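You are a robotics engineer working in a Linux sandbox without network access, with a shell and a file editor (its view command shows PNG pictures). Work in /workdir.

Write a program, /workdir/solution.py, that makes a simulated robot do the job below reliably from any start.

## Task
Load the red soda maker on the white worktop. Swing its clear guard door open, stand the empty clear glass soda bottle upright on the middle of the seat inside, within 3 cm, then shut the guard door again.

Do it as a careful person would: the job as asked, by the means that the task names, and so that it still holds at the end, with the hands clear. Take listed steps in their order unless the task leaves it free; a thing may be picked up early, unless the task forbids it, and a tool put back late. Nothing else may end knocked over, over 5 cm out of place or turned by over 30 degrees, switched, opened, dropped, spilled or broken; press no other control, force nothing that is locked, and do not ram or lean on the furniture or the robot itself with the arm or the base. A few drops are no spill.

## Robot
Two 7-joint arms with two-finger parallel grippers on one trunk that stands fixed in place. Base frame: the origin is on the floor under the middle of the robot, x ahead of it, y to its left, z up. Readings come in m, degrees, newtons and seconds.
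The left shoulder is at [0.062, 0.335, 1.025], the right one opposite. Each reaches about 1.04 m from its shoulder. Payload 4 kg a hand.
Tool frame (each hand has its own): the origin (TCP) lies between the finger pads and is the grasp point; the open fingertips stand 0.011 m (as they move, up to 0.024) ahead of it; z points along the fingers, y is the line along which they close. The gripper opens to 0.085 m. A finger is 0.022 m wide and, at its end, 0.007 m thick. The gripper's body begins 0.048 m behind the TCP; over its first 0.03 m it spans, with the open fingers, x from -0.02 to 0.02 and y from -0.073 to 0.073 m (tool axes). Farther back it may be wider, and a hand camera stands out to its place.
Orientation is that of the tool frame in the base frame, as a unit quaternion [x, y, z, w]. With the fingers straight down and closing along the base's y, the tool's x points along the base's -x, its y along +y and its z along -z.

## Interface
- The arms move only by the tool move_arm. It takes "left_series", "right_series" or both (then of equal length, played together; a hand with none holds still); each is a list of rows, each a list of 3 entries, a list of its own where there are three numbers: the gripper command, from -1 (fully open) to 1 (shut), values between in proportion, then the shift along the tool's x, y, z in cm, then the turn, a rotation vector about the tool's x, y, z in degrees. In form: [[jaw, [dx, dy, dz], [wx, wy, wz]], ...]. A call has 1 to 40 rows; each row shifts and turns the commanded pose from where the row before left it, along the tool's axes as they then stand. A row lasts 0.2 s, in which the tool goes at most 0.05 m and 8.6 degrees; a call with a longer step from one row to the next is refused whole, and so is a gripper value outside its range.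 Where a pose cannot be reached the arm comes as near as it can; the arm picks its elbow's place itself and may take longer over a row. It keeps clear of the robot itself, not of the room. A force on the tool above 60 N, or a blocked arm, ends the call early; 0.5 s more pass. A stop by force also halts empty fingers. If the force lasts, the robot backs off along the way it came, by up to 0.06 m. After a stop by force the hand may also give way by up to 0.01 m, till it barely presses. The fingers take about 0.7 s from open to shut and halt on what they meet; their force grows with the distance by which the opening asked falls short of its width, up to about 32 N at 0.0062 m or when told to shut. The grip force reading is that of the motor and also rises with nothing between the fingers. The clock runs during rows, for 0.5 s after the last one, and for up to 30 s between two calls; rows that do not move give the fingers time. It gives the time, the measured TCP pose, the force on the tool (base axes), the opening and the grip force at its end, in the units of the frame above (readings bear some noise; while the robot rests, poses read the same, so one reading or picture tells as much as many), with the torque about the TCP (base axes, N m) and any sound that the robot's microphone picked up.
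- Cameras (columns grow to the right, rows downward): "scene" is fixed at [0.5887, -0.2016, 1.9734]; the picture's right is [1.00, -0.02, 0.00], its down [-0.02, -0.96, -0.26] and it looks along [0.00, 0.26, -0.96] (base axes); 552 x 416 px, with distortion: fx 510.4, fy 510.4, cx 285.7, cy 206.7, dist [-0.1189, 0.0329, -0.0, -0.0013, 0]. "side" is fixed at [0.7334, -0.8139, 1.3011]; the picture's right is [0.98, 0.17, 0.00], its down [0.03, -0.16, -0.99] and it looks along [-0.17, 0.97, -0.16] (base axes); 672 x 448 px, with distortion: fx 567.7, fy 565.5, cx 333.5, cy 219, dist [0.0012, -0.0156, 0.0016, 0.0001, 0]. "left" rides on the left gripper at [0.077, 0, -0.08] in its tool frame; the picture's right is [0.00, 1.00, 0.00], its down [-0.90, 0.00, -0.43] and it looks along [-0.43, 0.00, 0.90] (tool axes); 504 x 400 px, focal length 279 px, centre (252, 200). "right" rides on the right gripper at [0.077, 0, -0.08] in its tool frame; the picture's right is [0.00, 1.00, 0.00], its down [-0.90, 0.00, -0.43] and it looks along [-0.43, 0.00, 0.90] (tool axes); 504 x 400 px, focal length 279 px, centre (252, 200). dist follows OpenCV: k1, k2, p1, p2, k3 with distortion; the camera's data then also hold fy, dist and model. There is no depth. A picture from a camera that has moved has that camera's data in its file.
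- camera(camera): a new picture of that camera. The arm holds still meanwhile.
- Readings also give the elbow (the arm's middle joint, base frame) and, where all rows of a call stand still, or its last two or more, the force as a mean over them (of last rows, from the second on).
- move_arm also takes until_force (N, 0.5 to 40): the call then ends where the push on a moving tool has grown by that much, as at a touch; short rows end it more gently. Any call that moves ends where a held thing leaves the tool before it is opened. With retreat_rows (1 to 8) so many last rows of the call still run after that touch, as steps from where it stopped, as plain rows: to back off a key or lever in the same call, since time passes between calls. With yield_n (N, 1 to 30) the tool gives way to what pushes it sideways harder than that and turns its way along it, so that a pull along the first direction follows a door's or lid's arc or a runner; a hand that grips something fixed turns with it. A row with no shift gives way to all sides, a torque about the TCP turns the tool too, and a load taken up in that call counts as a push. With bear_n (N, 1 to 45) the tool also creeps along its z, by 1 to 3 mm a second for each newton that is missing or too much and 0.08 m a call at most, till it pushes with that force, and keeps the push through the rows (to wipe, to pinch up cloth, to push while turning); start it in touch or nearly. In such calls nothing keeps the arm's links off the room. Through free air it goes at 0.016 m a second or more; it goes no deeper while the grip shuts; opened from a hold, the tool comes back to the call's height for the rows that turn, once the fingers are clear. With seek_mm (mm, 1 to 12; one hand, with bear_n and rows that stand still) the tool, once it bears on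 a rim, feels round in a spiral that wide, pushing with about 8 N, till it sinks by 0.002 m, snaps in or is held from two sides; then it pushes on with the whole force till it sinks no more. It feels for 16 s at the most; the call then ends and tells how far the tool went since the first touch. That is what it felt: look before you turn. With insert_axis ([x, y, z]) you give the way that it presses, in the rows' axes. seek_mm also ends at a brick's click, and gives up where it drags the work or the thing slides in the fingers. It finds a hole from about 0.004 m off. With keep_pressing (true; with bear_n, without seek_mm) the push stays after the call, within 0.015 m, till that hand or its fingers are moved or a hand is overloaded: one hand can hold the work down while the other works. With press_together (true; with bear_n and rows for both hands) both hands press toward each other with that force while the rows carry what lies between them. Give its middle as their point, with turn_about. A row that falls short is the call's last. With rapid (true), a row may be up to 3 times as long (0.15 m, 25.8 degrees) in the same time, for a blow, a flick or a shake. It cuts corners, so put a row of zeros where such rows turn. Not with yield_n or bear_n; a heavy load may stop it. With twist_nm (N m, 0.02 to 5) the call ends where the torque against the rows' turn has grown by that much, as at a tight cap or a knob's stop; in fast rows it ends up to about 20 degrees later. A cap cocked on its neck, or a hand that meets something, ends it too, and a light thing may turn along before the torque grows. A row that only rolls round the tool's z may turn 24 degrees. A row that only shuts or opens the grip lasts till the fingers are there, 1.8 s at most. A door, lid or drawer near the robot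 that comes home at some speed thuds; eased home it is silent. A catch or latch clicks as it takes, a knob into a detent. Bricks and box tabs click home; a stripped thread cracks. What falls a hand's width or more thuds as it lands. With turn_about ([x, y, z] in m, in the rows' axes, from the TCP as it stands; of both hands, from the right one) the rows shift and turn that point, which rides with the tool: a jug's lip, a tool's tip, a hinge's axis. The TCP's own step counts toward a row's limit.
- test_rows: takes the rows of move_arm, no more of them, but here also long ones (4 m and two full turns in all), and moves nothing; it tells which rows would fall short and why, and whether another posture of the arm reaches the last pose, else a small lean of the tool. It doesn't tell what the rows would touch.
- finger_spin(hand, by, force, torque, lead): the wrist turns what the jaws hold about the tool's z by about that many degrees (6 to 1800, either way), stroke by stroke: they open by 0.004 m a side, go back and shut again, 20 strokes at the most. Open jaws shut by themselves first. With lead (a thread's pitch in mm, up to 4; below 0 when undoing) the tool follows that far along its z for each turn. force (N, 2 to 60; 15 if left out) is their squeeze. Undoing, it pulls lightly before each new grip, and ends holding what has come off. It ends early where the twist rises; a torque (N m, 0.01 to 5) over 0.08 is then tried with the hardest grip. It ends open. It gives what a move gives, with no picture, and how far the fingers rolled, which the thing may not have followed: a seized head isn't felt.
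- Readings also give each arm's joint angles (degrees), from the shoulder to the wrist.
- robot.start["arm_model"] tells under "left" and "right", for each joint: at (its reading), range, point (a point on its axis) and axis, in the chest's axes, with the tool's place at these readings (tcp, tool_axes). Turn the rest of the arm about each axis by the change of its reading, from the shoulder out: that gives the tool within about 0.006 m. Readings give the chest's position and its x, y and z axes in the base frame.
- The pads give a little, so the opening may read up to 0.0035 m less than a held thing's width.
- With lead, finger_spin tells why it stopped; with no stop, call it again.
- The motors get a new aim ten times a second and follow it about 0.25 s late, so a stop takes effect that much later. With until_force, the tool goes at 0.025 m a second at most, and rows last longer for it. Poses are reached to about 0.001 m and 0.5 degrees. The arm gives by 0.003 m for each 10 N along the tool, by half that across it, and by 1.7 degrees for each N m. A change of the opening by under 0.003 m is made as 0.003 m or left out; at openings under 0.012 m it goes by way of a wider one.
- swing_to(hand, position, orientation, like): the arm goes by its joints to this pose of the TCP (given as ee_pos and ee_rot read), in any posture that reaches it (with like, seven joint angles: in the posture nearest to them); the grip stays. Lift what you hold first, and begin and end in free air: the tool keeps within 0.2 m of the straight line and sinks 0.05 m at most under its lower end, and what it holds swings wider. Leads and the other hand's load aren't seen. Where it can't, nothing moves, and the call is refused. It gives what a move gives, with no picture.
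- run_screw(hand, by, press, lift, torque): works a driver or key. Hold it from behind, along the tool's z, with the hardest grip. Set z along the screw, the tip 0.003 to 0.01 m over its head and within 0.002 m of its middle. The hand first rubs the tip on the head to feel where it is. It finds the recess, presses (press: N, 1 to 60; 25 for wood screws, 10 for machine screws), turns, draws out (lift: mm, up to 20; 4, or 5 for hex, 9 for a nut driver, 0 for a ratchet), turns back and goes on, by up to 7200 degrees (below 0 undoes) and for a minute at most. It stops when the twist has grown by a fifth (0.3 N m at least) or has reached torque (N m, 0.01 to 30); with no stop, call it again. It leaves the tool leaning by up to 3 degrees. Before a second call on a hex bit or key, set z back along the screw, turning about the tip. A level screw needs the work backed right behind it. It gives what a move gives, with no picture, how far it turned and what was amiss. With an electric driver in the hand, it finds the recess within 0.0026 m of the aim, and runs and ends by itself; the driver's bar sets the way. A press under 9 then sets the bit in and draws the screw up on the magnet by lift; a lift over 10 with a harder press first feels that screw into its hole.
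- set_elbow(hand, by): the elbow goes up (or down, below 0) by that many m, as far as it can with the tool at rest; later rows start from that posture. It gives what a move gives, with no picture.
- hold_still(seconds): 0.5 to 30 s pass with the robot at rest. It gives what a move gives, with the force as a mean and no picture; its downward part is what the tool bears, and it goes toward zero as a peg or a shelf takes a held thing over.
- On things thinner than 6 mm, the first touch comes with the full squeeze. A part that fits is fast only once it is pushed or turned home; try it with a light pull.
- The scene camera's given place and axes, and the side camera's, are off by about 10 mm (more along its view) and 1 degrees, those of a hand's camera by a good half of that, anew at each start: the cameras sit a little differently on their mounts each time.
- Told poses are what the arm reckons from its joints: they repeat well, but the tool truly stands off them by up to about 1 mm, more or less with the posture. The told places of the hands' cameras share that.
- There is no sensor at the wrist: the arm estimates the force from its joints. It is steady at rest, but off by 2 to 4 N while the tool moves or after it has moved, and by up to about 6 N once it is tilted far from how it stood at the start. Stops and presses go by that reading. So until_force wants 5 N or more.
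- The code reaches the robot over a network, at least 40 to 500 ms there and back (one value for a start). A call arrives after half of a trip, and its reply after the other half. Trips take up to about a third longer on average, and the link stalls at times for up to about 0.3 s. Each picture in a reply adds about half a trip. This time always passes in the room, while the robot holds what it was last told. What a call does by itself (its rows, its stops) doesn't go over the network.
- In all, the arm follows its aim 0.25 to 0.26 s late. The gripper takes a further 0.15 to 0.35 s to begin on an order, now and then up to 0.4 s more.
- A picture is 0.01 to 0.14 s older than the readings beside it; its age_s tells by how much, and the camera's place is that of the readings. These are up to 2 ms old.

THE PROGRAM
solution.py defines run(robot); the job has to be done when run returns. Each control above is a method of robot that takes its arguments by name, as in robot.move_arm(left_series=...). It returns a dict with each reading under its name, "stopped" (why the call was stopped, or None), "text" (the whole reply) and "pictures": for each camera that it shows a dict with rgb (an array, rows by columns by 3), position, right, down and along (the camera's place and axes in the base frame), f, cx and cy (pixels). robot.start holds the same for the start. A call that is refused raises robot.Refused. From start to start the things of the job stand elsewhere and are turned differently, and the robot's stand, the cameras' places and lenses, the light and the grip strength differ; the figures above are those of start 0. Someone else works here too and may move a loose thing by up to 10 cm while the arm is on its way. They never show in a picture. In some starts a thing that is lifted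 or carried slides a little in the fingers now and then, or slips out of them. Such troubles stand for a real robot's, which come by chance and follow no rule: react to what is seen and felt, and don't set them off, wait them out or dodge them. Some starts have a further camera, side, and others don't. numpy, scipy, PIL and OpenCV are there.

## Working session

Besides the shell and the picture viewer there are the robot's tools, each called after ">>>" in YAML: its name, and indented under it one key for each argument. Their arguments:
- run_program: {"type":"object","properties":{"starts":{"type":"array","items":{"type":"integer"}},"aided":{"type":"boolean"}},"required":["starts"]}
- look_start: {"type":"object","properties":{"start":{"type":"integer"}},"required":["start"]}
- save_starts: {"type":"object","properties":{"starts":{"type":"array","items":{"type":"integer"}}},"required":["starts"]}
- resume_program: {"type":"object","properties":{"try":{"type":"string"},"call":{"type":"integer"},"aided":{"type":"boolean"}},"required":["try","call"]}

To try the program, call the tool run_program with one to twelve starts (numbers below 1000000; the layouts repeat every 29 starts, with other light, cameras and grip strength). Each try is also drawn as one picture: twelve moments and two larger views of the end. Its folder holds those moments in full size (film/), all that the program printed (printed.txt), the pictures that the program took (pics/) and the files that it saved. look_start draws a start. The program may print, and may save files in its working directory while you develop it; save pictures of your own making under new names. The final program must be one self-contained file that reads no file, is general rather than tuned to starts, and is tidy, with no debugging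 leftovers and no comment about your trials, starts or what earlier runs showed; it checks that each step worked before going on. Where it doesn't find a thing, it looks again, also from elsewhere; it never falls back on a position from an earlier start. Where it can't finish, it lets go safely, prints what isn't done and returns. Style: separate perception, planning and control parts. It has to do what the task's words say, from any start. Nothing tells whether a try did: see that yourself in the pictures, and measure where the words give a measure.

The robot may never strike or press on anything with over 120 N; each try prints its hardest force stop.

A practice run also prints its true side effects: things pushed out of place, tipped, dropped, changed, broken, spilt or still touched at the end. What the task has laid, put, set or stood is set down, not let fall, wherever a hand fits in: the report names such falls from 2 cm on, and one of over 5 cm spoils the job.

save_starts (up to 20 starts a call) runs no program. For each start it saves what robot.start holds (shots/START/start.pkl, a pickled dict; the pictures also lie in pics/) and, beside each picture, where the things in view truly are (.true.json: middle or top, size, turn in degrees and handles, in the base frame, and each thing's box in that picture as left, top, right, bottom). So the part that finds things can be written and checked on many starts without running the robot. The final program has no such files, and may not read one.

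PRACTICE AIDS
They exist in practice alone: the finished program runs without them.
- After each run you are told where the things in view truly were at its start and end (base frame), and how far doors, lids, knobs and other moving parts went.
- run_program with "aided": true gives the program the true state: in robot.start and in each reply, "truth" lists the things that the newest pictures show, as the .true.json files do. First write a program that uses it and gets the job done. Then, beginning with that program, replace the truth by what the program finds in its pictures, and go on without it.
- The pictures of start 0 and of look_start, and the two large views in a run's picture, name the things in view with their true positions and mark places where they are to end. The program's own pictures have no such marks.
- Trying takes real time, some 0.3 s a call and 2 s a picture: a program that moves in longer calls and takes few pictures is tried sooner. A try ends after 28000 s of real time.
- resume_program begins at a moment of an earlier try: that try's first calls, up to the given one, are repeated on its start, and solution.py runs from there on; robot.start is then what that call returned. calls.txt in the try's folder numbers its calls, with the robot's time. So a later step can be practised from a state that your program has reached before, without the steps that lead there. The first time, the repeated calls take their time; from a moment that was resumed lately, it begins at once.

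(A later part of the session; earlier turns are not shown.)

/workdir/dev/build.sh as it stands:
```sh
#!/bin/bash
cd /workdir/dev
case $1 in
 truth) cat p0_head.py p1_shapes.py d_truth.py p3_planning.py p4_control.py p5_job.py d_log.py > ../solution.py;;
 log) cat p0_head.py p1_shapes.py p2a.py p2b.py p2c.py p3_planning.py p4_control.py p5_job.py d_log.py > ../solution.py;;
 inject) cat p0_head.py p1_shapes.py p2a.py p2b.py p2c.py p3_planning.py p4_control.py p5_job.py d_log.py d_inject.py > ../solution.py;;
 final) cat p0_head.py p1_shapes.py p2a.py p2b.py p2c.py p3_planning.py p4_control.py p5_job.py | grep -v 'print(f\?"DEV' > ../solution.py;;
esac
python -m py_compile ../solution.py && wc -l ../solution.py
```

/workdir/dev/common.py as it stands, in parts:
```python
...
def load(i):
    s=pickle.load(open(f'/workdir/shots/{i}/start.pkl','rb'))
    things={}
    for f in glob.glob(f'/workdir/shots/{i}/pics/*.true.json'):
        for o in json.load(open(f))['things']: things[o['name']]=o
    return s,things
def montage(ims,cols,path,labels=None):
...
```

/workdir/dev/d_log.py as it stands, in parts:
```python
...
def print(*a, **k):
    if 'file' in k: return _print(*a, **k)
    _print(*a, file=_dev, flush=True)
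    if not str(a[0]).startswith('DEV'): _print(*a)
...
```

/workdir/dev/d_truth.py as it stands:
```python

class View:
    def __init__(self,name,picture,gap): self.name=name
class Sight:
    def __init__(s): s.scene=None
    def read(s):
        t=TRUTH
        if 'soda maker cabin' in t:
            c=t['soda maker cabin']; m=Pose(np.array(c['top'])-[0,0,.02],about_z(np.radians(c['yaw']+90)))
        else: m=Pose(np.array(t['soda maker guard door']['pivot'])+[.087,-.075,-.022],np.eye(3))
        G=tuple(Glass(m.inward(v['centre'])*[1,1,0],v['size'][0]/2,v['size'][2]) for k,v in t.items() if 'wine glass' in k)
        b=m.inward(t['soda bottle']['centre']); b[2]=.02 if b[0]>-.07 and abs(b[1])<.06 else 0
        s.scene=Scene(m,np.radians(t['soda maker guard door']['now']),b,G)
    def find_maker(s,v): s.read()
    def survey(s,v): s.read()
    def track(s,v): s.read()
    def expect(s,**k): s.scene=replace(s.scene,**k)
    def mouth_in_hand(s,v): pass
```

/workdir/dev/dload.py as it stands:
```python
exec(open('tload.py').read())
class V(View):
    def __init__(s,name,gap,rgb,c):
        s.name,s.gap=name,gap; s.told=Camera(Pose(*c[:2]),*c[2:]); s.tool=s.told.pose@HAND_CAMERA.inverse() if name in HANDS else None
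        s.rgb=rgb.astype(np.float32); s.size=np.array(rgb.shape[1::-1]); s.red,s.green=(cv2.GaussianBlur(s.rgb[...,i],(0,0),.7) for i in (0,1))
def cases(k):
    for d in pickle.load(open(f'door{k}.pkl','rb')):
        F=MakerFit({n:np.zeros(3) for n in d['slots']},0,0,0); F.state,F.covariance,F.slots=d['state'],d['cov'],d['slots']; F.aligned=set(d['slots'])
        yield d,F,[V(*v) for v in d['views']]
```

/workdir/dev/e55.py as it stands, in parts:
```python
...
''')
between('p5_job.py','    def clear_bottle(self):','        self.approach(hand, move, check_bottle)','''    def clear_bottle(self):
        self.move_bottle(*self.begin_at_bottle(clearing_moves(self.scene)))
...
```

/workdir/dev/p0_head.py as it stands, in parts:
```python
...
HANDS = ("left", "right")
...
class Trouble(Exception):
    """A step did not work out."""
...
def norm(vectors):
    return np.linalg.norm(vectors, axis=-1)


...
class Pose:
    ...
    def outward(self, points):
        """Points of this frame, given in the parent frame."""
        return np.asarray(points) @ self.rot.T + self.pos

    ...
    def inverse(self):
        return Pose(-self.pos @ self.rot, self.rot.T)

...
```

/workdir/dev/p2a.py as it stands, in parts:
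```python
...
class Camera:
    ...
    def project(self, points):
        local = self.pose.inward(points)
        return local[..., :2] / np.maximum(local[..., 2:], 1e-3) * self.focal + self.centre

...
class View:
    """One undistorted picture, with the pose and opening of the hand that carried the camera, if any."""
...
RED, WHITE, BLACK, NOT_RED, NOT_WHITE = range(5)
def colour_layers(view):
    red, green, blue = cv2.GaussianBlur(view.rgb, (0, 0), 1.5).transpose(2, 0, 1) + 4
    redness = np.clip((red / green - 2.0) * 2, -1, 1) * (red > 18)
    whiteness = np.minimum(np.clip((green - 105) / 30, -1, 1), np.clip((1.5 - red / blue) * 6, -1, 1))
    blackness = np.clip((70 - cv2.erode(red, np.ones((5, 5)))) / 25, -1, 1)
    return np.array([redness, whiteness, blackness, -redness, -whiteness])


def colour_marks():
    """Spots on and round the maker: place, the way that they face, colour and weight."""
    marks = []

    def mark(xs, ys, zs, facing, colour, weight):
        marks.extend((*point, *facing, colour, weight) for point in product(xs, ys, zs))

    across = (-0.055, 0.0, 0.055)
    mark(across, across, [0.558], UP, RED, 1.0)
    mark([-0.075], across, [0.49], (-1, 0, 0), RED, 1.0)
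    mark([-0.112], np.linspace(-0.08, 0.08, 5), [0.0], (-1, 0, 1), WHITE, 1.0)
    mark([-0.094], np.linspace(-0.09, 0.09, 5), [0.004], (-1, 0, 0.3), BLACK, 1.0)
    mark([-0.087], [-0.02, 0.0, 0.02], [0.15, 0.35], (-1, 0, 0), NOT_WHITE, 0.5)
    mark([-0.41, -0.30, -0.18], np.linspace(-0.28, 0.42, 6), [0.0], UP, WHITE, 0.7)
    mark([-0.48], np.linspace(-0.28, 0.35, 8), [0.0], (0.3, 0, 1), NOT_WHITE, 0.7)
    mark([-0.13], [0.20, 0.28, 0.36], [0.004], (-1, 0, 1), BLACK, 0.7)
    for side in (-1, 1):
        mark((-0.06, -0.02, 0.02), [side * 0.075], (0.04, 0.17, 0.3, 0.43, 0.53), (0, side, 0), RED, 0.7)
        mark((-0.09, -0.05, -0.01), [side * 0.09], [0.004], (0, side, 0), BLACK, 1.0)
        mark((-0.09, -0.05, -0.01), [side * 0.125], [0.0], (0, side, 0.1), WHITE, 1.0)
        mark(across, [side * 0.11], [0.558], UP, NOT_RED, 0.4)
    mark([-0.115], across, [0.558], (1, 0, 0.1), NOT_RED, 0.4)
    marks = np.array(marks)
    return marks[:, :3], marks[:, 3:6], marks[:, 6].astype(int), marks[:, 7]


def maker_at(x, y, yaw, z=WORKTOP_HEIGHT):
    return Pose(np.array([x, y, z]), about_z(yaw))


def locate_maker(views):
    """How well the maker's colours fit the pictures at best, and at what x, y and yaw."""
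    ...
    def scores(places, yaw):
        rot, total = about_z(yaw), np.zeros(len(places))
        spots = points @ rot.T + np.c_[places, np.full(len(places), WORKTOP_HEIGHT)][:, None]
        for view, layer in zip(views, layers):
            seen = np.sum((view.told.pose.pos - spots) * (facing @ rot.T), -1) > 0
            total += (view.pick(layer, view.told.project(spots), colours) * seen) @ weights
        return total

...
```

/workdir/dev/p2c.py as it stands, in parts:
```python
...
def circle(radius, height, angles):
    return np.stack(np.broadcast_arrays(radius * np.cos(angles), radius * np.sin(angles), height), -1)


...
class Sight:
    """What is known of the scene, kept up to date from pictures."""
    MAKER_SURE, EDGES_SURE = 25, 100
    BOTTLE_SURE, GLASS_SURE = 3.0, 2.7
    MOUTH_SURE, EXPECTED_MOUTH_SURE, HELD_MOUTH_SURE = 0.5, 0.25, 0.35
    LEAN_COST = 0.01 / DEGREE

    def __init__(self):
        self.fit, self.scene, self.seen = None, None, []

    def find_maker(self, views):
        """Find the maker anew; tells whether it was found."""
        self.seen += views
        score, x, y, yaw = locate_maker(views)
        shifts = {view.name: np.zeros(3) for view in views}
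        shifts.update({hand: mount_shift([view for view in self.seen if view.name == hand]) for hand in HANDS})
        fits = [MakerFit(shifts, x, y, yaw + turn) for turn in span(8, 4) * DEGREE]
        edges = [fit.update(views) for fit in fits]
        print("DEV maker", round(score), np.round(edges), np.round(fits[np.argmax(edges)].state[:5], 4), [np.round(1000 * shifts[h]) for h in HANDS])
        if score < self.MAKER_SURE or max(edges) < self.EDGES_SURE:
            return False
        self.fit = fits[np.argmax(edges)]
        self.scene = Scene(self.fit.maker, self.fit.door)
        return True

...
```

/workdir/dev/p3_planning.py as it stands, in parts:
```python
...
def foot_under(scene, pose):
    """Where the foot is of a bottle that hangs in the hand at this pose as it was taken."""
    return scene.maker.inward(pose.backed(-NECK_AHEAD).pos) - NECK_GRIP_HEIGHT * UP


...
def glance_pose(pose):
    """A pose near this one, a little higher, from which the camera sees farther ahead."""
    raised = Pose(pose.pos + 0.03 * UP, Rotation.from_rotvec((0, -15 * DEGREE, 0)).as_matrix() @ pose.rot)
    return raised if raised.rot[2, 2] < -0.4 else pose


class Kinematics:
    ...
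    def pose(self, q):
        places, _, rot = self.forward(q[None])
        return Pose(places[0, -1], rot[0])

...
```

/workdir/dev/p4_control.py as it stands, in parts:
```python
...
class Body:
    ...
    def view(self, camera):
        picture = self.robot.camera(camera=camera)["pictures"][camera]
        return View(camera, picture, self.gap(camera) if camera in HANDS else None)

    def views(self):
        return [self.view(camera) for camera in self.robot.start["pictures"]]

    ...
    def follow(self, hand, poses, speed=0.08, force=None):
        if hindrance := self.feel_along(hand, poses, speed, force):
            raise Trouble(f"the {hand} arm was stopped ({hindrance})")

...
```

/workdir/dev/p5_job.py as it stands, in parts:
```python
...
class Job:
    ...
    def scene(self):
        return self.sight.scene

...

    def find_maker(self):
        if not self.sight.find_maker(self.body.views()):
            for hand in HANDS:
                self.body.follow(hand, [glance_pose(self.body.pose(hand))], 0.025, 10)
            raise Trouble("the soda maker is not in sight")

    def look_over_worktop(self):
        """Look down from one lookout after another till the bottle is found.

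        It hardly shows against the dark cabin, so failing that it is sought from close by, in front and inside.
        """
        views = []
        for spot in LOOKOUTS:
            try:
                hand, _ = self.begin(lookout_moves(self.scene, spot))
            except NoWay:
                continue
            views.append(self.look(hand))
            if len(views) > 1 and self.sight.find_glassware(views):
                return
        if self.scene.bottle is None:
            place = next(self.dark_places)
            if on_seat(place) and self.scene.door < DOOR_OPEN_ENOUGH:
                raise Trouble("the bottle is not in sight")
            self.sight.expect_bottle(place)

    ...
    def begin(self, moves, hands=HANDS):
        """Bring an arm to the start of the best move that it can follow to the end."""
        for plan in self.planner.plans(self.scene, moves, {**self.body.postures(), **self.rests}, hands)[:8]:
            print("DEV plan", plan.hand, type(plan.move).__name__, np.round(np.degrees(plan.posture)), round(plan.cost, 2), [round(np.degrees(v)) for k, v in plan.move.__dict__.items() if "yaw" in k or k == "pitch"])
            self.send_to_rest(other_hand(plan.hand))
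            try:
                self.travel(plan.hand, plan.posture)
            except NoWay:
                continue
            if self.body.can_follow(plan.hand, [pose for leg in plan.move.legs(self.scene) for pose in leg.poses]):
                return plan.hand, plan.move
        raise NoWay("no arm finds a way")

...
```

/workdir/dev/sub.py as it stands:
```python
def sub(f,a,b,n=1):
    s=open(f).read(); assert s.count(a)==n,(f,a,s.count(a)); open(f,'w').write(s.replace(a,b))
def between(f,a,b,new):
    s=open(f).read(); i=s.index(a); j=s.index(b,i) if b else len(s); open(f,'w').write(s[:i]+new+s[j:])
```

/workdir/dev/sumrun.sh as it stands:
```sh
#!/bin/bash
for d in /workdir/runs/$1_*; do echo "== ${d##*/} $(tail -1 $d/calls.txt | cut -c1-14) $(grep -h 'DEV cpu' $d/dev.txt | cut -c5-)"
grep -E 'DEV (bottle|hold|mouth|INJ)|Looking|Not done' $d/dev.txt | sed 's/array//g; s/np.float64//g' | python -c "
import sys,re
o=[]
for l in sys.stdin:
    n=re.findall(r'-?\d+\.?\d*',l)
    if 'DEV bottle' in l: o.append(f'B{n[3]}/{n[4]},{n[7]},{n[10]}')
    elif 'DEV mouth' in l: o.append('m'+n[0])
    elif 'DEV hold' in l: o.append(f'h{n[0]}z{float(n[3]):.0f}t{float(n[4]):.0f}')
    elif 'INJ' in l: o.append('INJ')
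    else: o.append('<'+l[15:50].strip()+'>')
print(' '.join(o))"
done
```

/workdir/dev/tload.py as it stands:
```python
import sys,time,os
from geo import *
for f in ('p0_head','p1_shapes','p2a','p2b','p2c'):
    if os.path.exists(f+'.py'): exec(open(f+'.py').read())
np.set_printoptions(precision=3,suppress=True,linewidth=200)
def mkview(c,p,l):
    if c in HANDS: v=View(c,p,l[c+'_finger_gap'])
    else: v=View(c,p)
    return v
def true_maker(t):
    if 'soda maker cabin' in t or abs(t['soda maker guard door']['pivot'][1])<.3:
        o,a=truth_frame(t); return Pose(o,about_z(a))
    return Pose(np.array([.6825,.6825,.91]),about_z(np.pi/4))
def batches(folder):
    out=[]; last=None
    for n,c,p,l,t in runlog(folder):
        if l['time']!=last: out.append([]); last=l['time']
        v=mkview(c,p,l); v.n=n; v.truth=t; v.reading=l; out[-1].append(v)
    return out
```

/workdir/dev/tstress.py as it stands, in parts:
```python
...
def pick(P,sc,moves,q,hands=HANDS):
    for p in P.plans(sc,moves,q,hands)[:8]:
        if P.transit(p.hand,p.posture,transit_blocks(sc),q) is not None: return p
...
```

View /workdir/view/a.png

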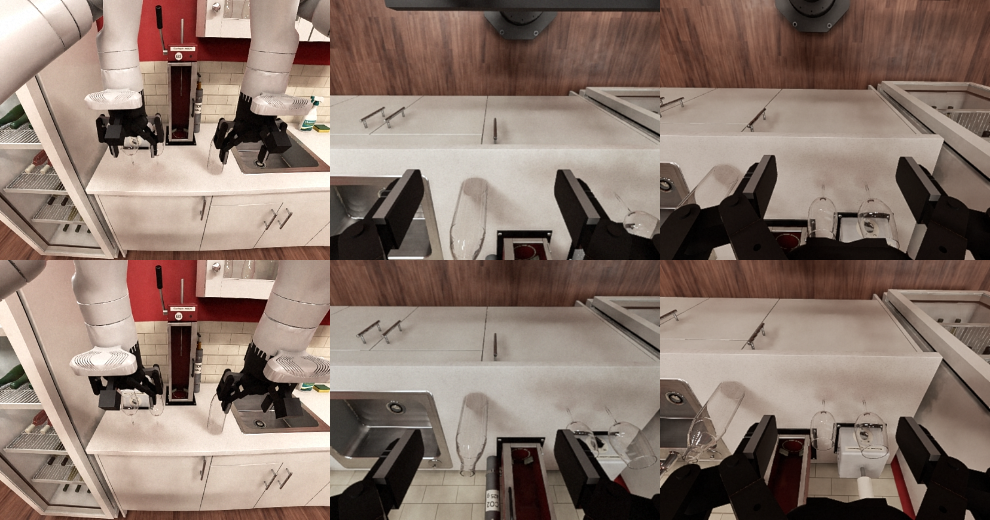

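>>> save_starts:
  starts: [300,301,302,303,304,305,306,307,308,309,310,311,312,313,314,315,316,317,318,319]

```text
shots/300: start.pkl, pics/000_scene.true.json, pics/000_right.true.json, pics/000_left.true.json, pics/000_side.true.json
shots/301: start.pkl, pics/000_scene.true.json, pics/000_right.true.json, pics/000_left.true.json, pics/000_side.true.json
shots/302: start.pkl, pics/000_scene.true.json, pics/000_right.true.json, pics/000_left.true.json, pics/000_side.true.json
shots/303: start.pkl, pics/000_scene.true.json, pics/000_right.true.json, pics/000_left.true.json, pics/000_side.true.json
shots/304: start.pkl, pics/000_scene.true.json, pics/000_right.true.json, pics/000_left.true.json, pics/000_side.true.json
shots/305: start.pkl, pics/000_scene.true.json, pics/000_right.true.json, pics/000_left.true.json, pics/000_side.true.json
shots/306: start.pkl, pics/000_scene.true.json, pics/000_right.true.json, pics/000_left.true.json, pics/000_side.true.json
shots/307: start.pkl, pics/000_scene.true.json, pics/000_right.true.json, pics/000_left.true.json, pics/000_side.true.json
shots/308: start.pkl, pics/000_scene.true.json, pics/000_right.true.json, pics/000_left.true.json, pics/000_side.true.json
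shots/309: start.pkl, pics/000_scene.true.json, pics/000_right.true.json, pics/000_left.true.json, pics/000_side.true.json
shots/310: start.pkl, pics/000_scene.true.json, pics/000_right.true.json, pics/000_left.true.json, pics/000_side.true.json
shots/311: start.pkl, pics/000_scene.true.json, pics/000_right.true.json, pics/000_left.true.json
shots/312: start.pkl, pics/000_scene.true.json, pics/000_right.true.json, pics/000_left.true.json, pics/000_side.true.json
shots/313: start.pkl, pics/000_scene.true.json, pics/000_right.true.json, pics/000_left.true.json, pics/000_side.true.json
shots/314: start.pkl, pics/000_scene.true.json, pics/000_right.true.json, pics/000_left.true.json, pics/000_side.true.json
shots/315: start.pkl, pics/000_scene.true.json, pics/000_right.true.json, pics/000_left.true.json, pics/000_side.true.json
shots/316: start.pkl, pics/000_scene.true.json, pics/000_right.true.json, pics/000_left.true.json, pics/000_side.true.json
shots/317: start.pkl, pics/000_scene.true.json, pics/000_right.true.json, pics/000_left.true.json
shots/318: start.pkl, pics/000_scene.true.json, pics/000_right.true.json, pics/000_left.true.json, pics/000_side.true.json
shots/319: start.pkl, pics/000_scene.true.json, pics/000_right.true.json, pics/000_left.true.json, pics/000_side.true.json
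```

>>> save_starts:
  starts: [320,321,322,323,324,325,326,327,328,329,330,331,332,333,334,335,336,337,338,339]

```text
shots/320: start.pkl, pics/000_scene.true.json, pics/000_right.true.json, pics/000_left.true.json, pics/000_side.true.json
shots/321: start.pkl, pics/000_scene.true.json, pics/000_right.true.json, pics/000_left.true.json, pics/000_side.true.json
shots/322: start.pkl, pics/000_scene.true.json, pics/000_right.true.json, pics/000_left.true.json, pics/000_side.true.json
shots/323: start.pkl, pics/000_scene.true.json, pics/000_right.true.json, pics/000_left.true.json, pics/000_side.true.json
shots/324: start.pkl, pics/000_scene.true.json, pics/000_right.true.json, pics/000_left.true.json, pics/000_side.true.json
shots/325: start.pkl, pics/000_scene.true.json, pics/000_right.true.json, pics/000_left.true.json, pics/000_side.true.json
shots/326: start.pkl, pics/000_scene.true.json, pics/000_right.true.json, pics/000_left.true.json, pics/000_side.true.json
shots/327: start.pkl, pics/000_scene.true.json, pics/000_right.true.json, pics/000_left.true.json, pics/000_side.true.json
shots/328: start.pkl, pics/000_scene.true.json, pics/000_right.true.json, pics/000_left.true.json, pics/000_side.true.json
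shots/329: start.pkl, pics/000_scene.true.json, pics/000_right.true.json, pics/000_left.true.json, pics/000_side.true.json
shots/330: start.pkl, pics/000_scene.true.json, pics/000_right.true.json, pics/000_left.true.json, pics/000_side.true.json
shots/331: start.pkl, pics/000_scene.true.json, pics/000_right.true.json, pics/000_left.true.json, pics/000_side.true.json
shots/332: start.pkl, pics/000_scene.true.json, pics/000_right.true.json, pics/000_left.true.json, pics/000_side.true.json
shots/333: start.pkl, pics/000_scene.true.json, pics/000_right.true.json, pics/000_left.true.json, pics/000_side.true.json
shots/334: start.pkl, pics/000_scene.true.json, pics/000_right.true.json, pics/000_left.true.json, pics/000_side.true.json
shots/335: start.pkl, pics/000_scene.true.json, pics/000_right.true.json, pics/000_left.true.json, pics/000_side.true.json
shots/336: start.pkl, pics/000_scene.true.json, pics/000_right.true.json, pics/000_left.true.json, pics/000_side.true.json
shots/337: start.pkl, pics/000_scene.true.json, pics/000_right.true.json, pics/000_left.true.json
shots/338: start.pkl, pics/000_scene.true.json, pics/000_right.true.json, pics/000_left.true.json, pics/000_side.true.json
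shots/339: start.pkl, pics/000_scene.true.json, pics/000_right.true.json, pics/000_left.true.json, pics/000_side.true.json
```

```bash
cd /workdir/dev; cat common.py
```

```text
import pickle,json,glob,numpy as np,cv2
def load(i):
    s=pickle.load(open(f'/workdir/shots/{i}/start.pkl','rb'))
    things={}
    for f in glob.glob(f'/workdir/shots/{i}/pics/*.true.json'):
        for o in json.load(open(f))['things']: things[o['name']]=o
    return s,things
def montage(ims,cols,path,labels=None):
    h=max(i.shape[0] for i in ims); w=max(i.shape[1] for i in ims)
    rows=(len(ims)+cols-1)//cols
    M=np.zeros((rows*h,cols*w,3),np.uint8)
    for k,im in enumerate(ims):
        im=np.ascontiguousarray(im).copy()
        if im.ndim==2: im=np.dstack([im]*3)
        if labels: cv2.putText(im,str(labels[k]),(5,20),0,0.7,(255,255,0),2)
        M[k//cols*h:k//cols*h+im.shape[0],k%cols*w:k%cols*w+im.shape[1]]=im
    cv2.imwrite(path,M[...,::-1])
def truth_frame(t):
    if 'soda maker cabin' in t:
        c=t['soda maker cabin']; a=np.radians(c['yaw']+90)
        return np.array(c['top'])-[0,0,.02],a
    return np.array(t['soda maker guard door']['pivot'])+[.087,-.075,-.022],0.
```

```bash
cd /workdir/dev; cat > t41.py <<'EOF'
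exec(open('dload.py').read())
import io,contextlib,re
for i in map(int,sys.argv[1:]):
    s,t=load(i); M=true_maker(load(i%29)[1]); S=Sight(); S.EDGES_SURE=0; S.MAKER_SURE=0
    vs=[mkview(c,p,s) for c,p in s['pictures'].items()]
    o=io.StringIO()
    with contextlib.redirect_stdout(o): S.find_maker(vs)
    n=re.findall(r'-?\d+\.?\d*',o.getvalue()); d=M.inverse()@S.scene.maker
    print(i,len(vs),n[0],max(int(float(x)) for x in n[1:6]),round(1e3*norm(d.pos)),round(np.degrees(np.arctan2(d.rot[1,0],d.rot[0,0]))),np.round(vs[0].told.pose.pos,1),flush=True)
EOF
export OMP_NUM_THREADS=1 OPENBLAS_NUM_THREADS=1; (seq 0 28; seq 300 339) | timeout 570 xargs -P 2 -n 35 python t41.py > o41.txt 2>&1; sort -k4 -n o41.txt | head -22; echo; sort -k5 -n o41.txt | tail -8; wc -l o41.txt
```

```text
317 3 44 82 82 12 [ 0.  -0.   1.5]
337 3 36 111 28 -1 [ 0.7 -0.2  2. ]
28 3 60 169 4 0 [ 0.7 -0.1  2. ]
312 4 90 228 1 0 [0.7 0.1 2. ]
311 3 61 243 7 1 [ 0.5 -1.6  1.6]
318 4 101 249 12 2 [ 0.7 -0.1  2. ]
331 4 90 259 1 0 [ 0.6 -0.2  2. ]
12 4 90 261 8 0 [ 0.6 -0.1  2. ]
7 4 84 264 16 -1 [ 0.6 -0.2  2. ]
23 4 96 267 4 0 [ 0.7 -0.   2. ]
324 4 101 270 5 0 [ 0.7 -0.2  2. ]
326 4 102 276 8 -2 [ 0.5 -0.1  2. ]
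301 4 83 283 3 0 [0.7 0.2 2. ]
5 4 113 284 1 0 [ 0.7 -0.1  2. ]
302 4 90 286 3 0 [ 0.6 -0.1  2. ]
21 4 104 291 6 0 [ 0.5 -0.2  2. ]
339 4 92 295 5 0 [0.8 0.1 2. ]
321 4 118 301 17 0 [0.6 0.  2. ]
9 4 100 307 3 0 [0.6 0.4 2. ]
309 4 75 311 2 0 [ 0.7 -0.2  2.3]
10 4 86 313 1 0 [ 0.7 -0.2  2. ]
24 4 95 317 3 0 [ 0.5 -0.2  2. ]

306 4 77 323 11 2 [ 0.6 -0.1  2. ]
318 4 101 249 12 2 [ 0.7 -0.1  2. ]
320 4 94 356 12 0 [ 0.6 -0.1  2. ]
7 4 84 264 16 -1 [ 0.6 -0.2  2. ]
321 4 118 301 17 0 [0.6 0.  2. ]
4 4 121 320 17 0 [ 0.5 -0.2  2. ]
337 3 36 111 28 -1 [ 0.7 -0.2  2. ]
317 3 44 82 82 12 [ 0.  -0.   1.5]
69 o41.txt
```

```bash
cd /workdir/dev; grep -h "DEV maker" ../runs/0{16,17,18,19,20,21}*/dev.txt | sed 's/[][]/ /g' | awk '{m=0; for(i=4;i<=8;i++) if($i>m) m=$i; print m, $3}' | sort -n | head -12 | tr '\n' ';'; echo; cat > t42.py <<'EOF'
exec(open('dload.py').read())
import json,glob
def parts(views,M):
    points,facing,colours,weights=colour_marks(); out=[]
    for v in views:
        sp=M.outward(points); seen=np.sum((v.told.pose.pos-sp)*(facing@M.rot.T),-1)>0
        val=v.pick(colour_layers(v),v.told.project(sp),colours)*seen
        out.append(f'{v.name}:{val@weights:.0f}(+{(np.maximum(val,0)@weights):.0f})')
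    return ' '.join(out)
def vw(D,n,gap=.085):
    p=json.load(open(D+n+'.json')); p['rgb']=cv2.imread(D+n+'.png')[...,::-1]; c=n.split('_')[1]
    return View(c,p,gap if c in HANDS else None)
def sets():
    for R,i,js in (('022_start221',221,(1,2,3)),('021_start206',206,(1,2,3))):
        D=f'/workdir/runs/{R}/pics/'; names=sorted(os.path.basename(f)[:-4] for f in glob.glob(D+'*.png')); k=sum(n.startswith('000') for n in names)
        for j in js: yield f'{i}.{j}',[vw(D,n) for n in names[k*j:k*j+k]],true_maker(load(i%29)[1])
    for i in (317,337,28,311):
        s,t=load(i); yield str(i),[mkview(c,p,s) for c,p in s['pictures'].items()],true_maker(load(i%29)[1])
if __name__=='__main__':
  ims=[]
  for n,vs,M in sets():
    sc,x,y,a=locate_maker(vs); F=maker_at(x,y,a); print(n,'found',np.round([x-M.pos[0],y-M.pos[1]],3),round(np.degrees(a)),parts(vs,F),'| true',parts(vs,M))
    if n in('221.2','206.2','317'):
        for v in vs[:3]:
            im=v.rgb.astype(np.uint8).copy(); points,facing,colours,weights=colour_marks(); sp=M.outward(points); seen=np.sum((v.told.pose.pos-sp)*(facing@M.rot.T),-1)>0
            val=v.pick(colour_layers(v),v.told.project(sp),colours)
            for p,a in zip(v.told.project(sp)[seen],val[seen]): cv2.circle(im,tuple(np.clip(p,-9,2000).astype(int).tolist()),3,(0,255,0) if a>0 else (0,80,255),-1)
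            ims.append(cv2.resize(im,(400,310)))
  montage(ims,3,'/workdir/view/a.png')
EOF
python t42.py
```

```text
91. 41;170. 50;183. 60;229. 89;263. 71;264. 97;269. 73;273. 101;274. 91;284. 61;293. 96;297. 59;
221.1 found [-0.139  0.118] 0 scene:17(+33) right:10(+20) left:15(+22) | true scene:6(+24) right:14(+23) left:-1(+16)
221.2 found [0.017 0.058] -34 scene:25(+40) right:14(+26) left:14(+25) | true scene:10(+26) right:15(+26) left:4(+21)
221.3 found [-0.013 -0.01 ] -4 scene:17(+29) right:27(+36) left:28(+36) | true scene:10(+26) right:22(+32) left:34(+39)
206.1 found [-0.097 -0.068] 5 scene:16(+37) right:15(+22) left:10(+22) | true scene:17(+30) right:19(+27) left:6(+20)
206.2 found [ 0.015 -0.068] 4 scene:23(+40) right:14(+22) left:13(+25) | true scene:16(+29) right:19(+29) left:12(+25)
206.3 found [-0.001  0.   ] -2 scene:16(+30) right:39(+42) left:8(+26) | true scene:15(+29) right:37(+41) left:8(+25)
317 found [ 0.009 -0.088] 5 scene:23(+42) right:11(+20) left:10(+23) | true scene:4(+23) right:22(+27) left:12(+23)
337 found [ 0.017 -0.056] 0 scene:21(+29) right:4(+17) left:11(+20) | true scene:0(+24) right:16(+24) left:12(+23)
28 found [-0.005  0.008] 2 scene:33(+44) right:5(+20) left:21(+28) | true scene:32(+40) right:5(+20) left:19(+28)
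311 found [-0.005  0.008] 0 scene:25(+43) right:19(+26) left:17(+27) | true scene:27(+43) right:16(+24) left:5(+21)grep: ../runs/016*/dev.txt: No such file or directory
```

View /workdir/view/a.png

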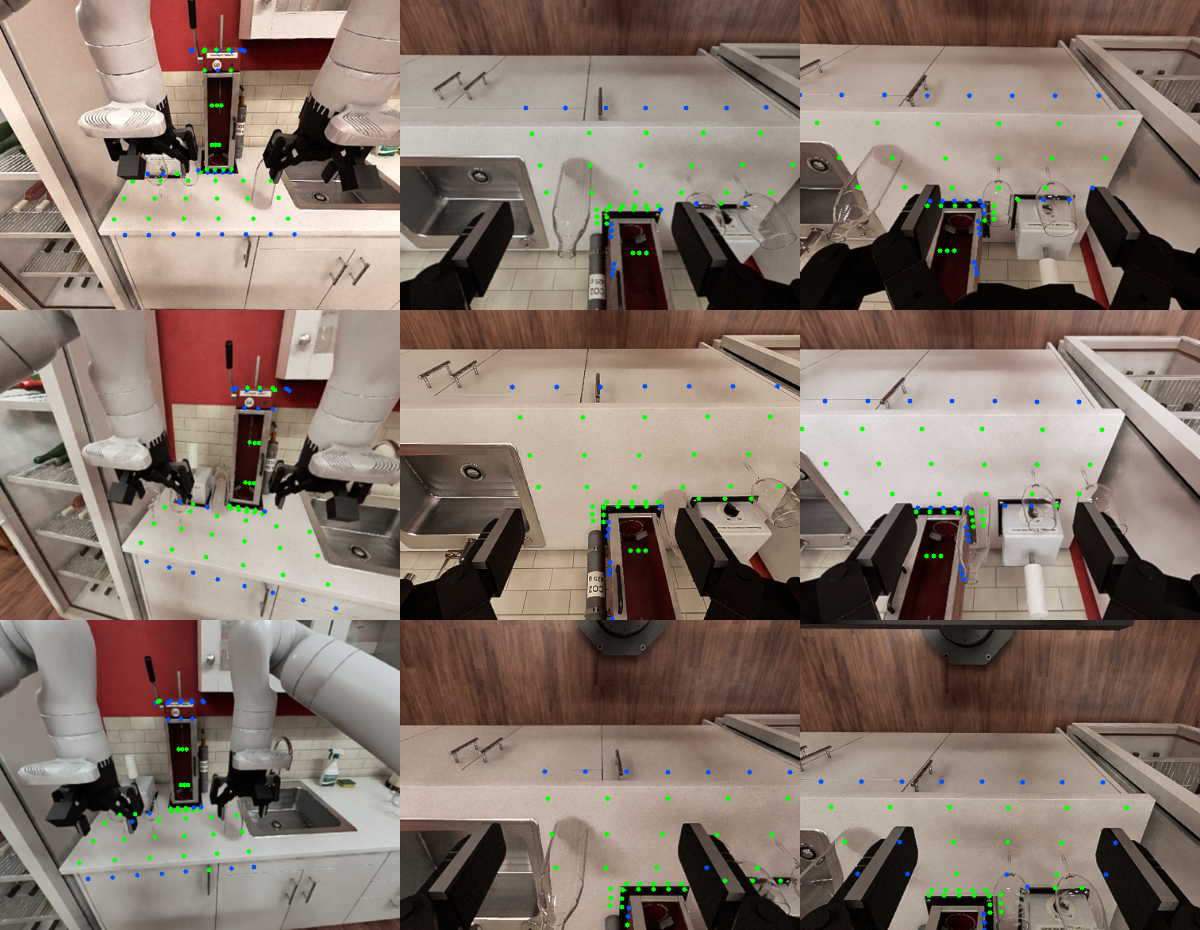

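```bash
cd /workdir/dev; cp p2a.py p2a.bak; cat > mk43.py <<'EOF'
exec(open('t42.py').read().split("if __name__")[0])
out=[]
def pack(n,vs,M): out.append((n,[(v.name,v.gap,v.rgb.round().astype(np.uint8),(v.told.pose.pos,v.told.pose.rot,v.told.focal,v.told.centre)) for v in vs],(M.pos,M.rot)))
for i in [*range(29),*range(300,340)]:
    s,t=load(i); pack(str(i),[mkview(c,p,s) for c,p in s['pictures'].items()],true_maker(load(i%29)[1]))
for R in sorted(glob.glob('/workdir/runs/02[012]_*')):
    i=int(R.split('start')[1]); D=R+'/pics/'; names=sorted(os.path.basename(f)[:-4] for f in glob.glob(D+'*.png')); k=sum(n.startswith('000') for n in names)
    for j in (1,2,3):
        grp=names[k*j:k*j+k]
        if len({n.split('_')[1] for n in grp})==k and 'scene' in grp[0]: pack(f'{i}.{j}',[vw(D,n) for n in grp],true_maker(load(i%29)[1]))
for k in (0,1): pickle.dump(out[k::2],open(f'mk{k}.pkl','wb'))
print(len(out))
EOF
python mk43.py; cat > t43.py <<'EOF'
exec(open('dload.py').read())
for n,vs,M in pickle.load(open(f'mk{sys.argv[1]}.pkl','rb')):
    vs=[V(*v) for v in vs]; M=Pose(*M); sc,x,y,a=locate_maker(vs); d=M.inverse()@maker_at(x,y,a)
    print(n,len(vs),round(sc),round(1e3*norm(d.pos)),abs(round(np.degrees(np.arctan2(d.rot[1,0],d.rot[0,0])))),flush=True)
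EOF
cat > r43.sh <<'EOF'
export OMP_NUM_THREADS=1 OPENBLAS_NUM_THREADS=1
python t43.py 0 > o0.txt & python t43.py 1 > o1.txt; wait
cat o0.txt o1.txt > o43.txt; sort -k4 -n o43.txt | tail -9 | tr '\n' ';'; echo; sort -k5 -n o43.txt | tail -6 | tr '\n' ';'; echo; sort -k3 -n o43.txt | head -6 | tr '\n' ';'; echo
awk '{a+=$4;b+=$5}END{print NR,a/NR,b/NR}' o43.txt
EOF
time bash r43.sh
```

```text
143
205.1 4 93 23 3;201.1 4 97 26 2;209.1 4 81 30 0;337 3 36 59 0;221.2 3 53 60 34;206.2 3 50 70 4;317 3 44 88 5;206.1 3 41 118 5;221.1 3 42 182 0;
215.2 3 83 11 4;221.3 3 72 16 4;333 4 85 8 4;206.1 3 41 118 5;317 3 44 88 5;221.2 3 53 60 34;
337 3 36 59 0;206.1 3 41 118 5;221.1 3 42 182 0;317 3 44 88 5;206.2 3 50 70 4;221.2 3 53 60 34;
143 13.1469 1.60839
real	2m5.340s
user	4m1.432s
sys	0m2.932s
```

```bash
cd /workdir/dev; cat > e56.py <<'EOF'
exec(open('sub.py').read())
sub('p2a.py','[0.0], (0.3, 0, 1), NOT_WHITE, 0.7)','[0.0], (1, 0, 0.3), NOT_WHITE, 0.7)')
sub('p2a.py','''    return marks[:, :3], marks[:, 3:6], marks''','''    return marks[:, :3], marks[:, 3:6] / norm(marks[:, 3:6])[:, None], marks''')
sub('p2a.py','''            seen = np.sum((view.told.pose.pos - spots) * (facing @ rot.T), -1) > 0
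''','''            sight_lines = view.told.pose.pos - spots
            seen = np.sum(sight_lines * (facing @ rot.T), -1) > 0.2 * norm(sight_lines)
''')
EOF
python e56.py; time bash r43.sh
```

```text
320 4 94 28 3;209.1 4 82 30 1;213.1 4 82 34 0;17 4 90 39 0;313 4 77 41 2;18 4 85 43 2;221.1 3 49 55 3;221.2 3 59 60 34;311 3 53 82 4;
139.1 4 90 28 4;311 3 53 82 4;316 4 104 12 4;335 4 81 10 4;337 3 44 14 5;221.2 3 59 60 34;
337 3 44 14 5;221.1 3 49 55 3;143.1 3 53 15 2;311 3 53 82 4;206.1 3 54 1 2;317 3 56 2 2;
143 11.9371 1.53846
real	2m18.864s
user	4m23.427s
sys	0m3.217s
```

```bash
cd /workdir/dev; cat > e57.py <<'EOF'
exec(open('sub.py').read())
sub('p2c.py','''    MAKER_SURE, EDGES_SURE = 25, 100
''','''    MAKER_SURE, EDGES_SURE, EDGES_ENOUGH = 25, 200, 100
''')
sub('p2c.py','''    def find_maker(self, views):
        """Find the maker anew; tells whether it was found."""''','''    def find_maker(self, views, edges_wanted=EDGES_SURE):
        """Find the maker anew; tells whether its colours and so many of its edge points were found."""''')
sub('p2c.py','max(edges) < self.EDGES_SURE:','max(edges) < edges_wanted:')
between('p5_job.py','    def find_maker(self):','    def look_over_worktop','''    def find_maker(self):
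        """Look for the maker, and raise the hands' cameras a little more each time that it is not made out."""
        for edges_wanted in (Sight.EDGES_SURE,) * 3 + (Sight.EDGES_ENOUGH,):
            if self.sight.find_maker(self.body.views(), edges_wanted):
                return
            for hand in HANDS:
                self.body.follow(hand, [glance_pose(self.body.pose(hand))], 0.025, 10)
        raise Trouble("the soda maker is not in sight")

''')
EOF
python e57.py; cat > t44.py <<'EOF'
exec(open('dload.py').read())
import io,contextlib,re
for n,vs,M in pickle.load(open(f'mk{sys.argv[1]}.pkl','rb')):
    vs=[V(*v) for v in vs]; M=Pose(*M); S=Sight(); o=io.StringIO()
    with contextlib.redirect_stdout(o): S.find_maker(vs,0)
    k=re.findall(r'-?\d+\.?\d*',o.getvalue()); d=M.inverse()@S.scene.maker
    print(n,len(vs),k[0],max(int(float(x)) for x in k[1:6]),round(1e3*norm(d.pos)),abs(round(np.degrees(np.arctan2(d.rot[1,0],d.rot[0,0])))),flush=True)
EOF
export OMP_NUM_THREADS=1 OPENBLAS_NUM_THREADS=1
python t44.py 0 > o0.txt & python t44.py 1 > o1.txt; wait; cat o0.txt o1.txt > o44.txt; sort -k4 -n o44.txt | head -14 | tr '\n' ';'; echo; sort -k5 -n o44.txt | tail -10 | tr '\n' ';'; echo; sort -k6 -n o44.txt | tail -5 | tr '\n' ';'; echo; grep -E '\.[23] ' o44.txt | sort -k5 -n | tail -6 | tr '\n' ';'
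```

```text
311 3 53 144 65 7;221.2 3 59 155 79 32;28 3 64 189 5 0;221.1 3 49 196 2 0;206.1 3 54 200 5 0;337 3 44 203 4 0;17 4 90 228 9 0;312 4 100 228 1 0;200.1 4 94 230 5 0;215.1 3 60 240 4 0;302 4 94 244 2 0;12 4 94 258 8 0;125.1 3 69 258 4 0;7 4 89 258 15 1;
17 4 90 228 9 0;204.1 4 90 337 9 0;306 4 84 322 11 2;335 4 81 412 11 0;218.1 4 95 286 13 0;320 4 94 327 13 1;7 4 89 258 15 1;2 4 108 336 17 1;311 3 53 144 65 7;221.2 3 59 155 79 32;
326 4 106 277 8 2;129.1 4 102 387 7 3;321 4 112 302 6 3;311 3 53 144 65 7;221.2 3 59 155 79 32;
206.2 3 61 315 5 1;206.3 3 76 366 5 0;213.2 4 116 700 5 0;208.2 4 146 548 6 0;221.3 3 87 360 8 0;221.2 3 59 155 79 32;
```

```bash
cd /workdir/dev; cp d_inject.py d_inject_old.py; cat > d_inject.py <<'EOF'

_fm=Sight.find_maker; _n=[0]
def _find_maker(s,views,*a):
    _n[0]+=1
    r=_fm(s,views,*a)
    if _n[0]<=3: s.fit=s.scene=None; return False
    return r
Sight.find_maker=_find_maker
_sb=Sight.spot_bottle; _k=[0]
def _spot_bottle(s,view):
    r=_sb(s,view)
    if s.scene.door>1.5 and norm(foot_under(s.scene,view.tool)-s.scene.bottle)<.1 and _k[0]<1: _k[0]+=1; print('DEV INJECT'); return False
    return r
Sight.spot_bottle=_spot_bottle
EOF
./build.sh inject
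```

```text
1606 ../solution.py
```

>>> run_program:
  starts: [218,221,238,248,311]
  aided: true

```text
start 218: the program ran to its end; ended at 329 s after 177 calls; force stops 0; side effects: none; picture: runs/025_start218/film.png
truly, at the start (base frame, m): soda maker guard door middle [0.883, -0.007, 1.16], turned to 0.0 degrees (shut 0.0, open 110.0); soda bottle middle [0.64, 0.02, 1.035], turned 176.0 degrees; soda maker cabin top [0.965, 0.0, 0.93], turned -90.0 degrees
truly, at the end (base frame, m): soda maker guard door middle [0.883, -0.007, 1.16], turned to 0.0 degrees (shut 0.0, open 110.0); soda bottle middle [0.952, -0.001, 1.055], turned 161.0 degrees
truly, parts that move: soda maker guard door turns from 0 (shut) to 110 (open) degrees: 0 at the start, 0 to 107.8 on the way, 0 at the end; soda maker gas key slides from 0 (shut) to 3 (open) mm: -0 at the start, -0 to -0 on the way, -0 at the end; soda maker clamp lever turns from 0 (shut) to 85 (open) degrees: 0 at the start, 0 to 0 on the way, 0 at the end; polishing mop turns from 0 (shut) to 360 (open) degrees: 0 at the start, 0 to 0 on the way, 0 at the end; soda maker head slides from 0 (shut) to 179 (open) mm: 0 at the start, 0 to 0 on the way, 0 at the end; gas cylinder valve turns from 0 (shut) to 90 (open) degrees: 0 at the start, 0 to 0 on the way, 0 at the end; glass polisher power switch turns from 0 (shut) to 70 (open) degrees: 0 at the start, 0 to 0 on the way, 0 at the end; left bar cupboard door turns from 0 (shut) to 108 (open) degrees: 0 at the start, 0 to 0 on the way, 0 at the end
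Looking again: the bottle is not seen where it was.

start 221: the program ran to its end; ended at 318 s after 168 calls; force stops 0; side effects: none; picture: runs/025_start221/film.png
truly, at the start (base frame, m): soda maker guard door middle [0.883, -0.057, 1.16], turned to 0.0 degrees (shut 0.0, open 110.0); soda bottle middle [0.659, -0.221, 1.035], turned -102.0 degrees; soda maker cabin top [0.965, -0.05, 0.93], turned -90.0 degrees; spotted white wine glass middle [0.675, 0.082, 1.007], turned 143.0 degrees; spotted red wine glass middle [0.675, 0.212, 1.017], turned 15.0 degrees
truly, at the end (base frame, m): soda maker guard door middle [0.883, -0.057, 1.16], turned to 0.0 degrees (shut 0.0, open 110.0); soda bottle middle [0.953, -0.053, 1.055], turned -103.0 degrees
truly, parts that move: soda maker guard door turns from 0 (shut) to 110 (open) degrees: 0 at the start, 0 to 105.8 on the way, 0 at the end; soda maker gas key slides from 0 (shut) to 3 (open) mm: -0 at the start, -0 to -0 on the way, -0 at the end; soda maker clamp lever turns from 0 (shut) to 85 (open) degrees: 0 at the start, 0 to 0 on the way, 0 at the end; soda maker head slides from 0 (shut) to 179 (open) mm: 0 at the start, 0 to 0 on the way, 0 at the end; polishing mop turns from 0 (shut) to 360 (open) degrees: 0 at the start, 0 to 0 on the way, 0 at the end; gas cylinder valve turns from 0 (shut) to 90 (open) degrees: 0 at the start, 0 to 0 on the way, 0 at the end; glass polisher power switch turns from 0 (shut) to 70 (open) degrees: 0 at the start, 0 to 0 on the way, 0 at the end
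Looking again: the bottle is not seen where it was.

start 238: the program ran to its end; ended at 376 s after 168 calls; force stops 0; side effects: none; picture: runs/025_start238/film.png
truly, at the start (base frame, m): soda maker guard door middle [0.629, 0.619, 1.16], turned to 0.0 degrees (shut 0.0, open 110.0); soda bottle middle [0.353, 0.474, 1.035], turned -30.0 degrees; soda maker cabin top [0.682, 0.682, 0.93], turned -45.0 degrees; spotted red wine glass middle [0.189, 0.766, 1.017], turned 60.0 degrees; spotted white wine glass middle [0.281, 0.674, 1.007], turned -172.0 degrees; polishing mop middle [0.463, 0.859, 1.137], turned to 0.0 degrees (shut 0.0, open 360.0); glass polisher power switch middle [0.388, 0.784, 0.962], turned to 0.0 degrees (shut 0.0, open 70.0)
truly, at the end (base frame, m): soda maker guard door middle [0.629, 0.619, 1.16], turned to 0.0 degrees (shut 0.0, open 110.0); soda bottle middle [0.674, 0.671, 1.055], turned -104.0 degrees; soda maker gas key middle [0.613, 0.641, 1.416], slid to -0.0 (shut 0.0, open 0.003); soda maker clamp lever middle [0.565, 0.71, 1.529], turned to 0.0 degrees (shut 0.0, open 85.0); soda maker head middle [0.682, 0.682, 1.404], slid to 0.0 (shut 0.0, open 0.179)
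truly, parts that move: soda maker guard door turns from 0 (shut) to 110 (open) degrees: 0 at the start, 0 to 105 on the way, 0 at the end; polishing mop turns from 0 (shut) to 360 (open) degrees: 0 at the start, 0 to 0 on the way, 0 at the end; glass polisher power switch turns from 0 (shut) to 70 (open) degrees: 0 at the start, 0 to 0 on the way, 0 at the end; soda maker clamp lever turns from 0 (shut) to 85 (open) degrees: 0 at the start, 0 to 0 on the way, 0 at the end; soda maker gas key slides from 0 (shut) to 3 (open) mm: -0 at the start, -0 to -0 on the way, -0 at the end; soda maker head slides from 0 (shut) to 179 (open) mm: 0 at the start, 0 to 0 on the way, 0 at the end; gas cylinder valve turns from 0 (shut) to 90 (open) degrees: 0 at the start, 0 to 0 on the way, 0 at the end
Looking again: the bottle is not seen where it was.

start 248: the program ran to its end; ended at 350 s after 176 calls; force stops 0; side effects: none; picture: runs/025_start248/film.png
truly, at the start (base frame, m): soda maker guard door middle [0.833, -0.057, 1.16], turned to 0.0 degrees (shut 0.0, open 110.0); soda bottle middle [0.685, -0.187, 1.035], turned -90.0 degrees; soda maker cabin top [0.915, -0.05, 0.93], turned -90.0 degrees; spotted white wine glass middle [0.558, 0.17, 1.007], turned 143.0 degrees; spotted red wine glass middle [0.558, 0.3, 1.017], turned 15.0 degrees
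truly, at the end (base frame, m): soda maker guard door middle [0.833, -0.057, 1.16], turned to 0.0 degrees (shut 0.0, open 110.0); soda bottle middle [0.903, -0.052, 1.055], turned -74.0 degrees; spotted red wine glass middle [0.558, 0.3, 1.017], turned 15.0 degrees
truly, parts that move: soda maker guard door turns from 0 (shut) to 110 (open) degrees: 0 at the start, 0 to 105.6 on the way, 0 at the end; soda maker gas key slides from 0 (shut) to 3 (open) mm: -0 at the start, -0 to -0 on the way, -0 at the end; soda maker clamp lever turns from 0 (shut) to 85 (open) degrees: 0 at the start, 0 to 0 on the way, 0 at the end; polishing mop turns from 0 (shut) to 360 (open) degrees: 0 at the start, 0 to 0 on the way, 0 at the end; soda maker head slides from 0 (shut) to 179 (open) mm: 0 at the start, 0 to 0 on the way, 0 at the end; gas cylinder valve turns from 0 (shut) to 90 (open) degrees: 0 at the start, 0 to 0 on the way, 0 at the end; glass polisher power switch turns from 0 (shut) to 70 (open) degrees: 0 at the start, 0 to 0 on the way, 0 at the end
Looking again: the bottle is not seen where it was.

start 311: the program ran to its end; ended at 313 s after 169 calls; force stops 0; side effects: none; picture: runs/025_start311/film.png
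truly, at the start (base frame, m): soda maker guard door middle [0.883, -0.007, 1.16], turned to 0.0 degrees (shut 0.0, open 110.0); soda bottle middle [0.835, -0.158, 1.035], turned -90.0 degrees; soda maker cabin top [0.965, 0.0, 0.93], turned -90.0 degrees; spotted white wine glass middle [0.71, 0.22, 1.007], turned 143.0 degrees
truly, at the end (base frame, m): soda maker guard door middle [0.883, -0.007, 1.16], turned to 0.0 degrees (shut 0.0, open 110.0); soda bottle middle [0.953, -0.002, 1.055], turned -75.0 degrees
truly, parts that move: soda maker guard door turns from 0 (shut) to 110 (open) degrees: 0 at the start, 0 to 106.8 on the way, 0 at the end; soda maker gas key slides from 0 (shut) to 3 (open) mm: -0 at the start, -0 to -0 on the way, -0 at the end; soda maker clamp lever turns from 0 (shut) to 85 (open) degrees: 0 at the start, 0 to 0 on the way, 0 at the end; polishing mop turns from 0 (shut) to 360 (open) degrees: 0 at the start, 0 to 0 on the way, 0 at the end; gas cylinder valve turns from 0 (shut) to 90 (open) degrees: 0 at the start, 0 to 0 on the way, 0 at the end; glass polisher power switch turns from 0 (shut) to 70 (open) degrees: 0 at the start, 0 to 0 on the way, 0 at the end; soda maker head slides from 0 (shut) to 179 (open) mm: 0 at the start, 0 to 0 on the way, 0 at the end; left bar cupboard door turns from 0 (shut) to 108 (open) degrees: 0 at the start, 0 to 0 on the way, 0 at the end
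Looking again: the bottle is not seen where it was.
```

```bash
cd /workdir/dev; ./build.sh final; for d in ../runs/025_*; do echo "${d##*_} $(grep 'DEV maker' $d/dev.txt | sed 's/[][]/ /g' | awk '{m=0; for(i=4;i<=8;i++) if($i>m) m=$i; printf "%s/%d(%.3f,%.3f,%.2f) ", $3, m, $9,$10,$12}')"; grep "BottleMove" $d/dev.txt | sed 's/DEV plan //; s/\[[^]]*\]//' | tr '\n' ';'; echo; done; ./sumrun.sh 025 | sed 's/ h0.0[^ ]*//g'
```

```text
1544 ../solution.py
start218 95/279(1.002,0.006,0.03) 105/401(0.968,0.004,0.01) 104/543(0.971,0.006,0.01) 103/491(0.978,0.005,0.01) 132/554(0.969,0.000,0.00) 
left BottleMove  5.26 [-15, 10];right BottleMove  5.33 [15, 10];
start221 49/197(0.965,-0.048,0.00) 59/142(1.015,0.018,-0.56) 62/434(0.970,-0.052,0.01) 57/262(0.974,0.005,-0.85) 79/389(0.964,-0.055,-0.01) 
right BottleMove  5.17 [-15, 10];right BottleMove  5.18 [0, 10];
start238 94/388(0.684,0.682,0.79) 99/434(0.686,0.682,0.78) 104/467(0.685,0.681,0.79) 101/480(0.683,0.681,0.79) 112/646(0.682,0.683,0.79) 
left BottleMove  8.38 [15, 16];left BottleMove  9.12 [75, 10];
start248 46/299(0.920,-0.050,0.00) 57/264(0.914,-0.049,0.02) 60/354(0.916,-0.049,0.01) 56/579(0.914,-0.051,0.00) 85/341(0.921,-0.053,0.01) 
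right BottleMove  4.71 [0, 10];right BottleMove  5.22 [-15, 10];
start311 53/145(0.957,0.064,-0.13) 61/165(0.976,0.057,-0.12) 63/189(0.970,0.058,-0.14) 60/361(1.004,0.009,0.03) 87/439(0.964,-0.001,0.00) 
right BottleMove  5.46 [0, 10];right BottleMove  5.8 [-15, 10];
== 025_start218 177 328.9 s ca cpu 57
B8.5/1.8,4.7,4.9 m0.25 m0.25 m0.25 B6.5/2.0,5.6,4.6 m0.47 m0.76 INJ <the bottle is not seen where it was> B6.6/2.1,5.0,4.5 m1.17 m0.97 m1.15 m1.02
== 025_start221 168 317.9 s ca cpu 54
B4.8/1.7,7.4,3.4 m0.42 m0.25 m0.25 B5.0/1.8,6.6,3.7 m1.23 m1.22 INJ <the bottle is not seen where it was> B5.8/1.9,7.8,4.2 m1.23 m1.23 m1.05 m0.89
== 025_start238 168 375.8 s ca cpu 70
B6.8/1.9,5.4,2.9 m0.25 m0.25 m0.25 B4.9/2.0,3.8,3.9 m1.21 m1.23 INJ <the bottle is not seen where it was> B5.0/2.0,4.6,3.0 m1.11 m1.22 m1.13 m0.73
== 025_start248 176 349.5 s ca cpu 52
B5.0/2.2,7.0,4.2 m1.18 m0.75 m0.25 B4.4/2.2,7.2,3.1 m0.9 m0.87 INJ <the bottle is not seen where it was> B4.2/2.3,7.2,3.9 m1.24 m1.25 m1.25 m0.78
== 025_start311 169 312.8 s ca cpu 56
B3.3/2.1,5.0,3.6 m1.08 m1.2 m1.22 B3.3/2.5,3.4,2.5 m1.21 m1.23 INJ <the bottle is not seen where it was> B4.0/2.2,3.8,2.2 m1.23 m1.25 m1.25 m0.89
```

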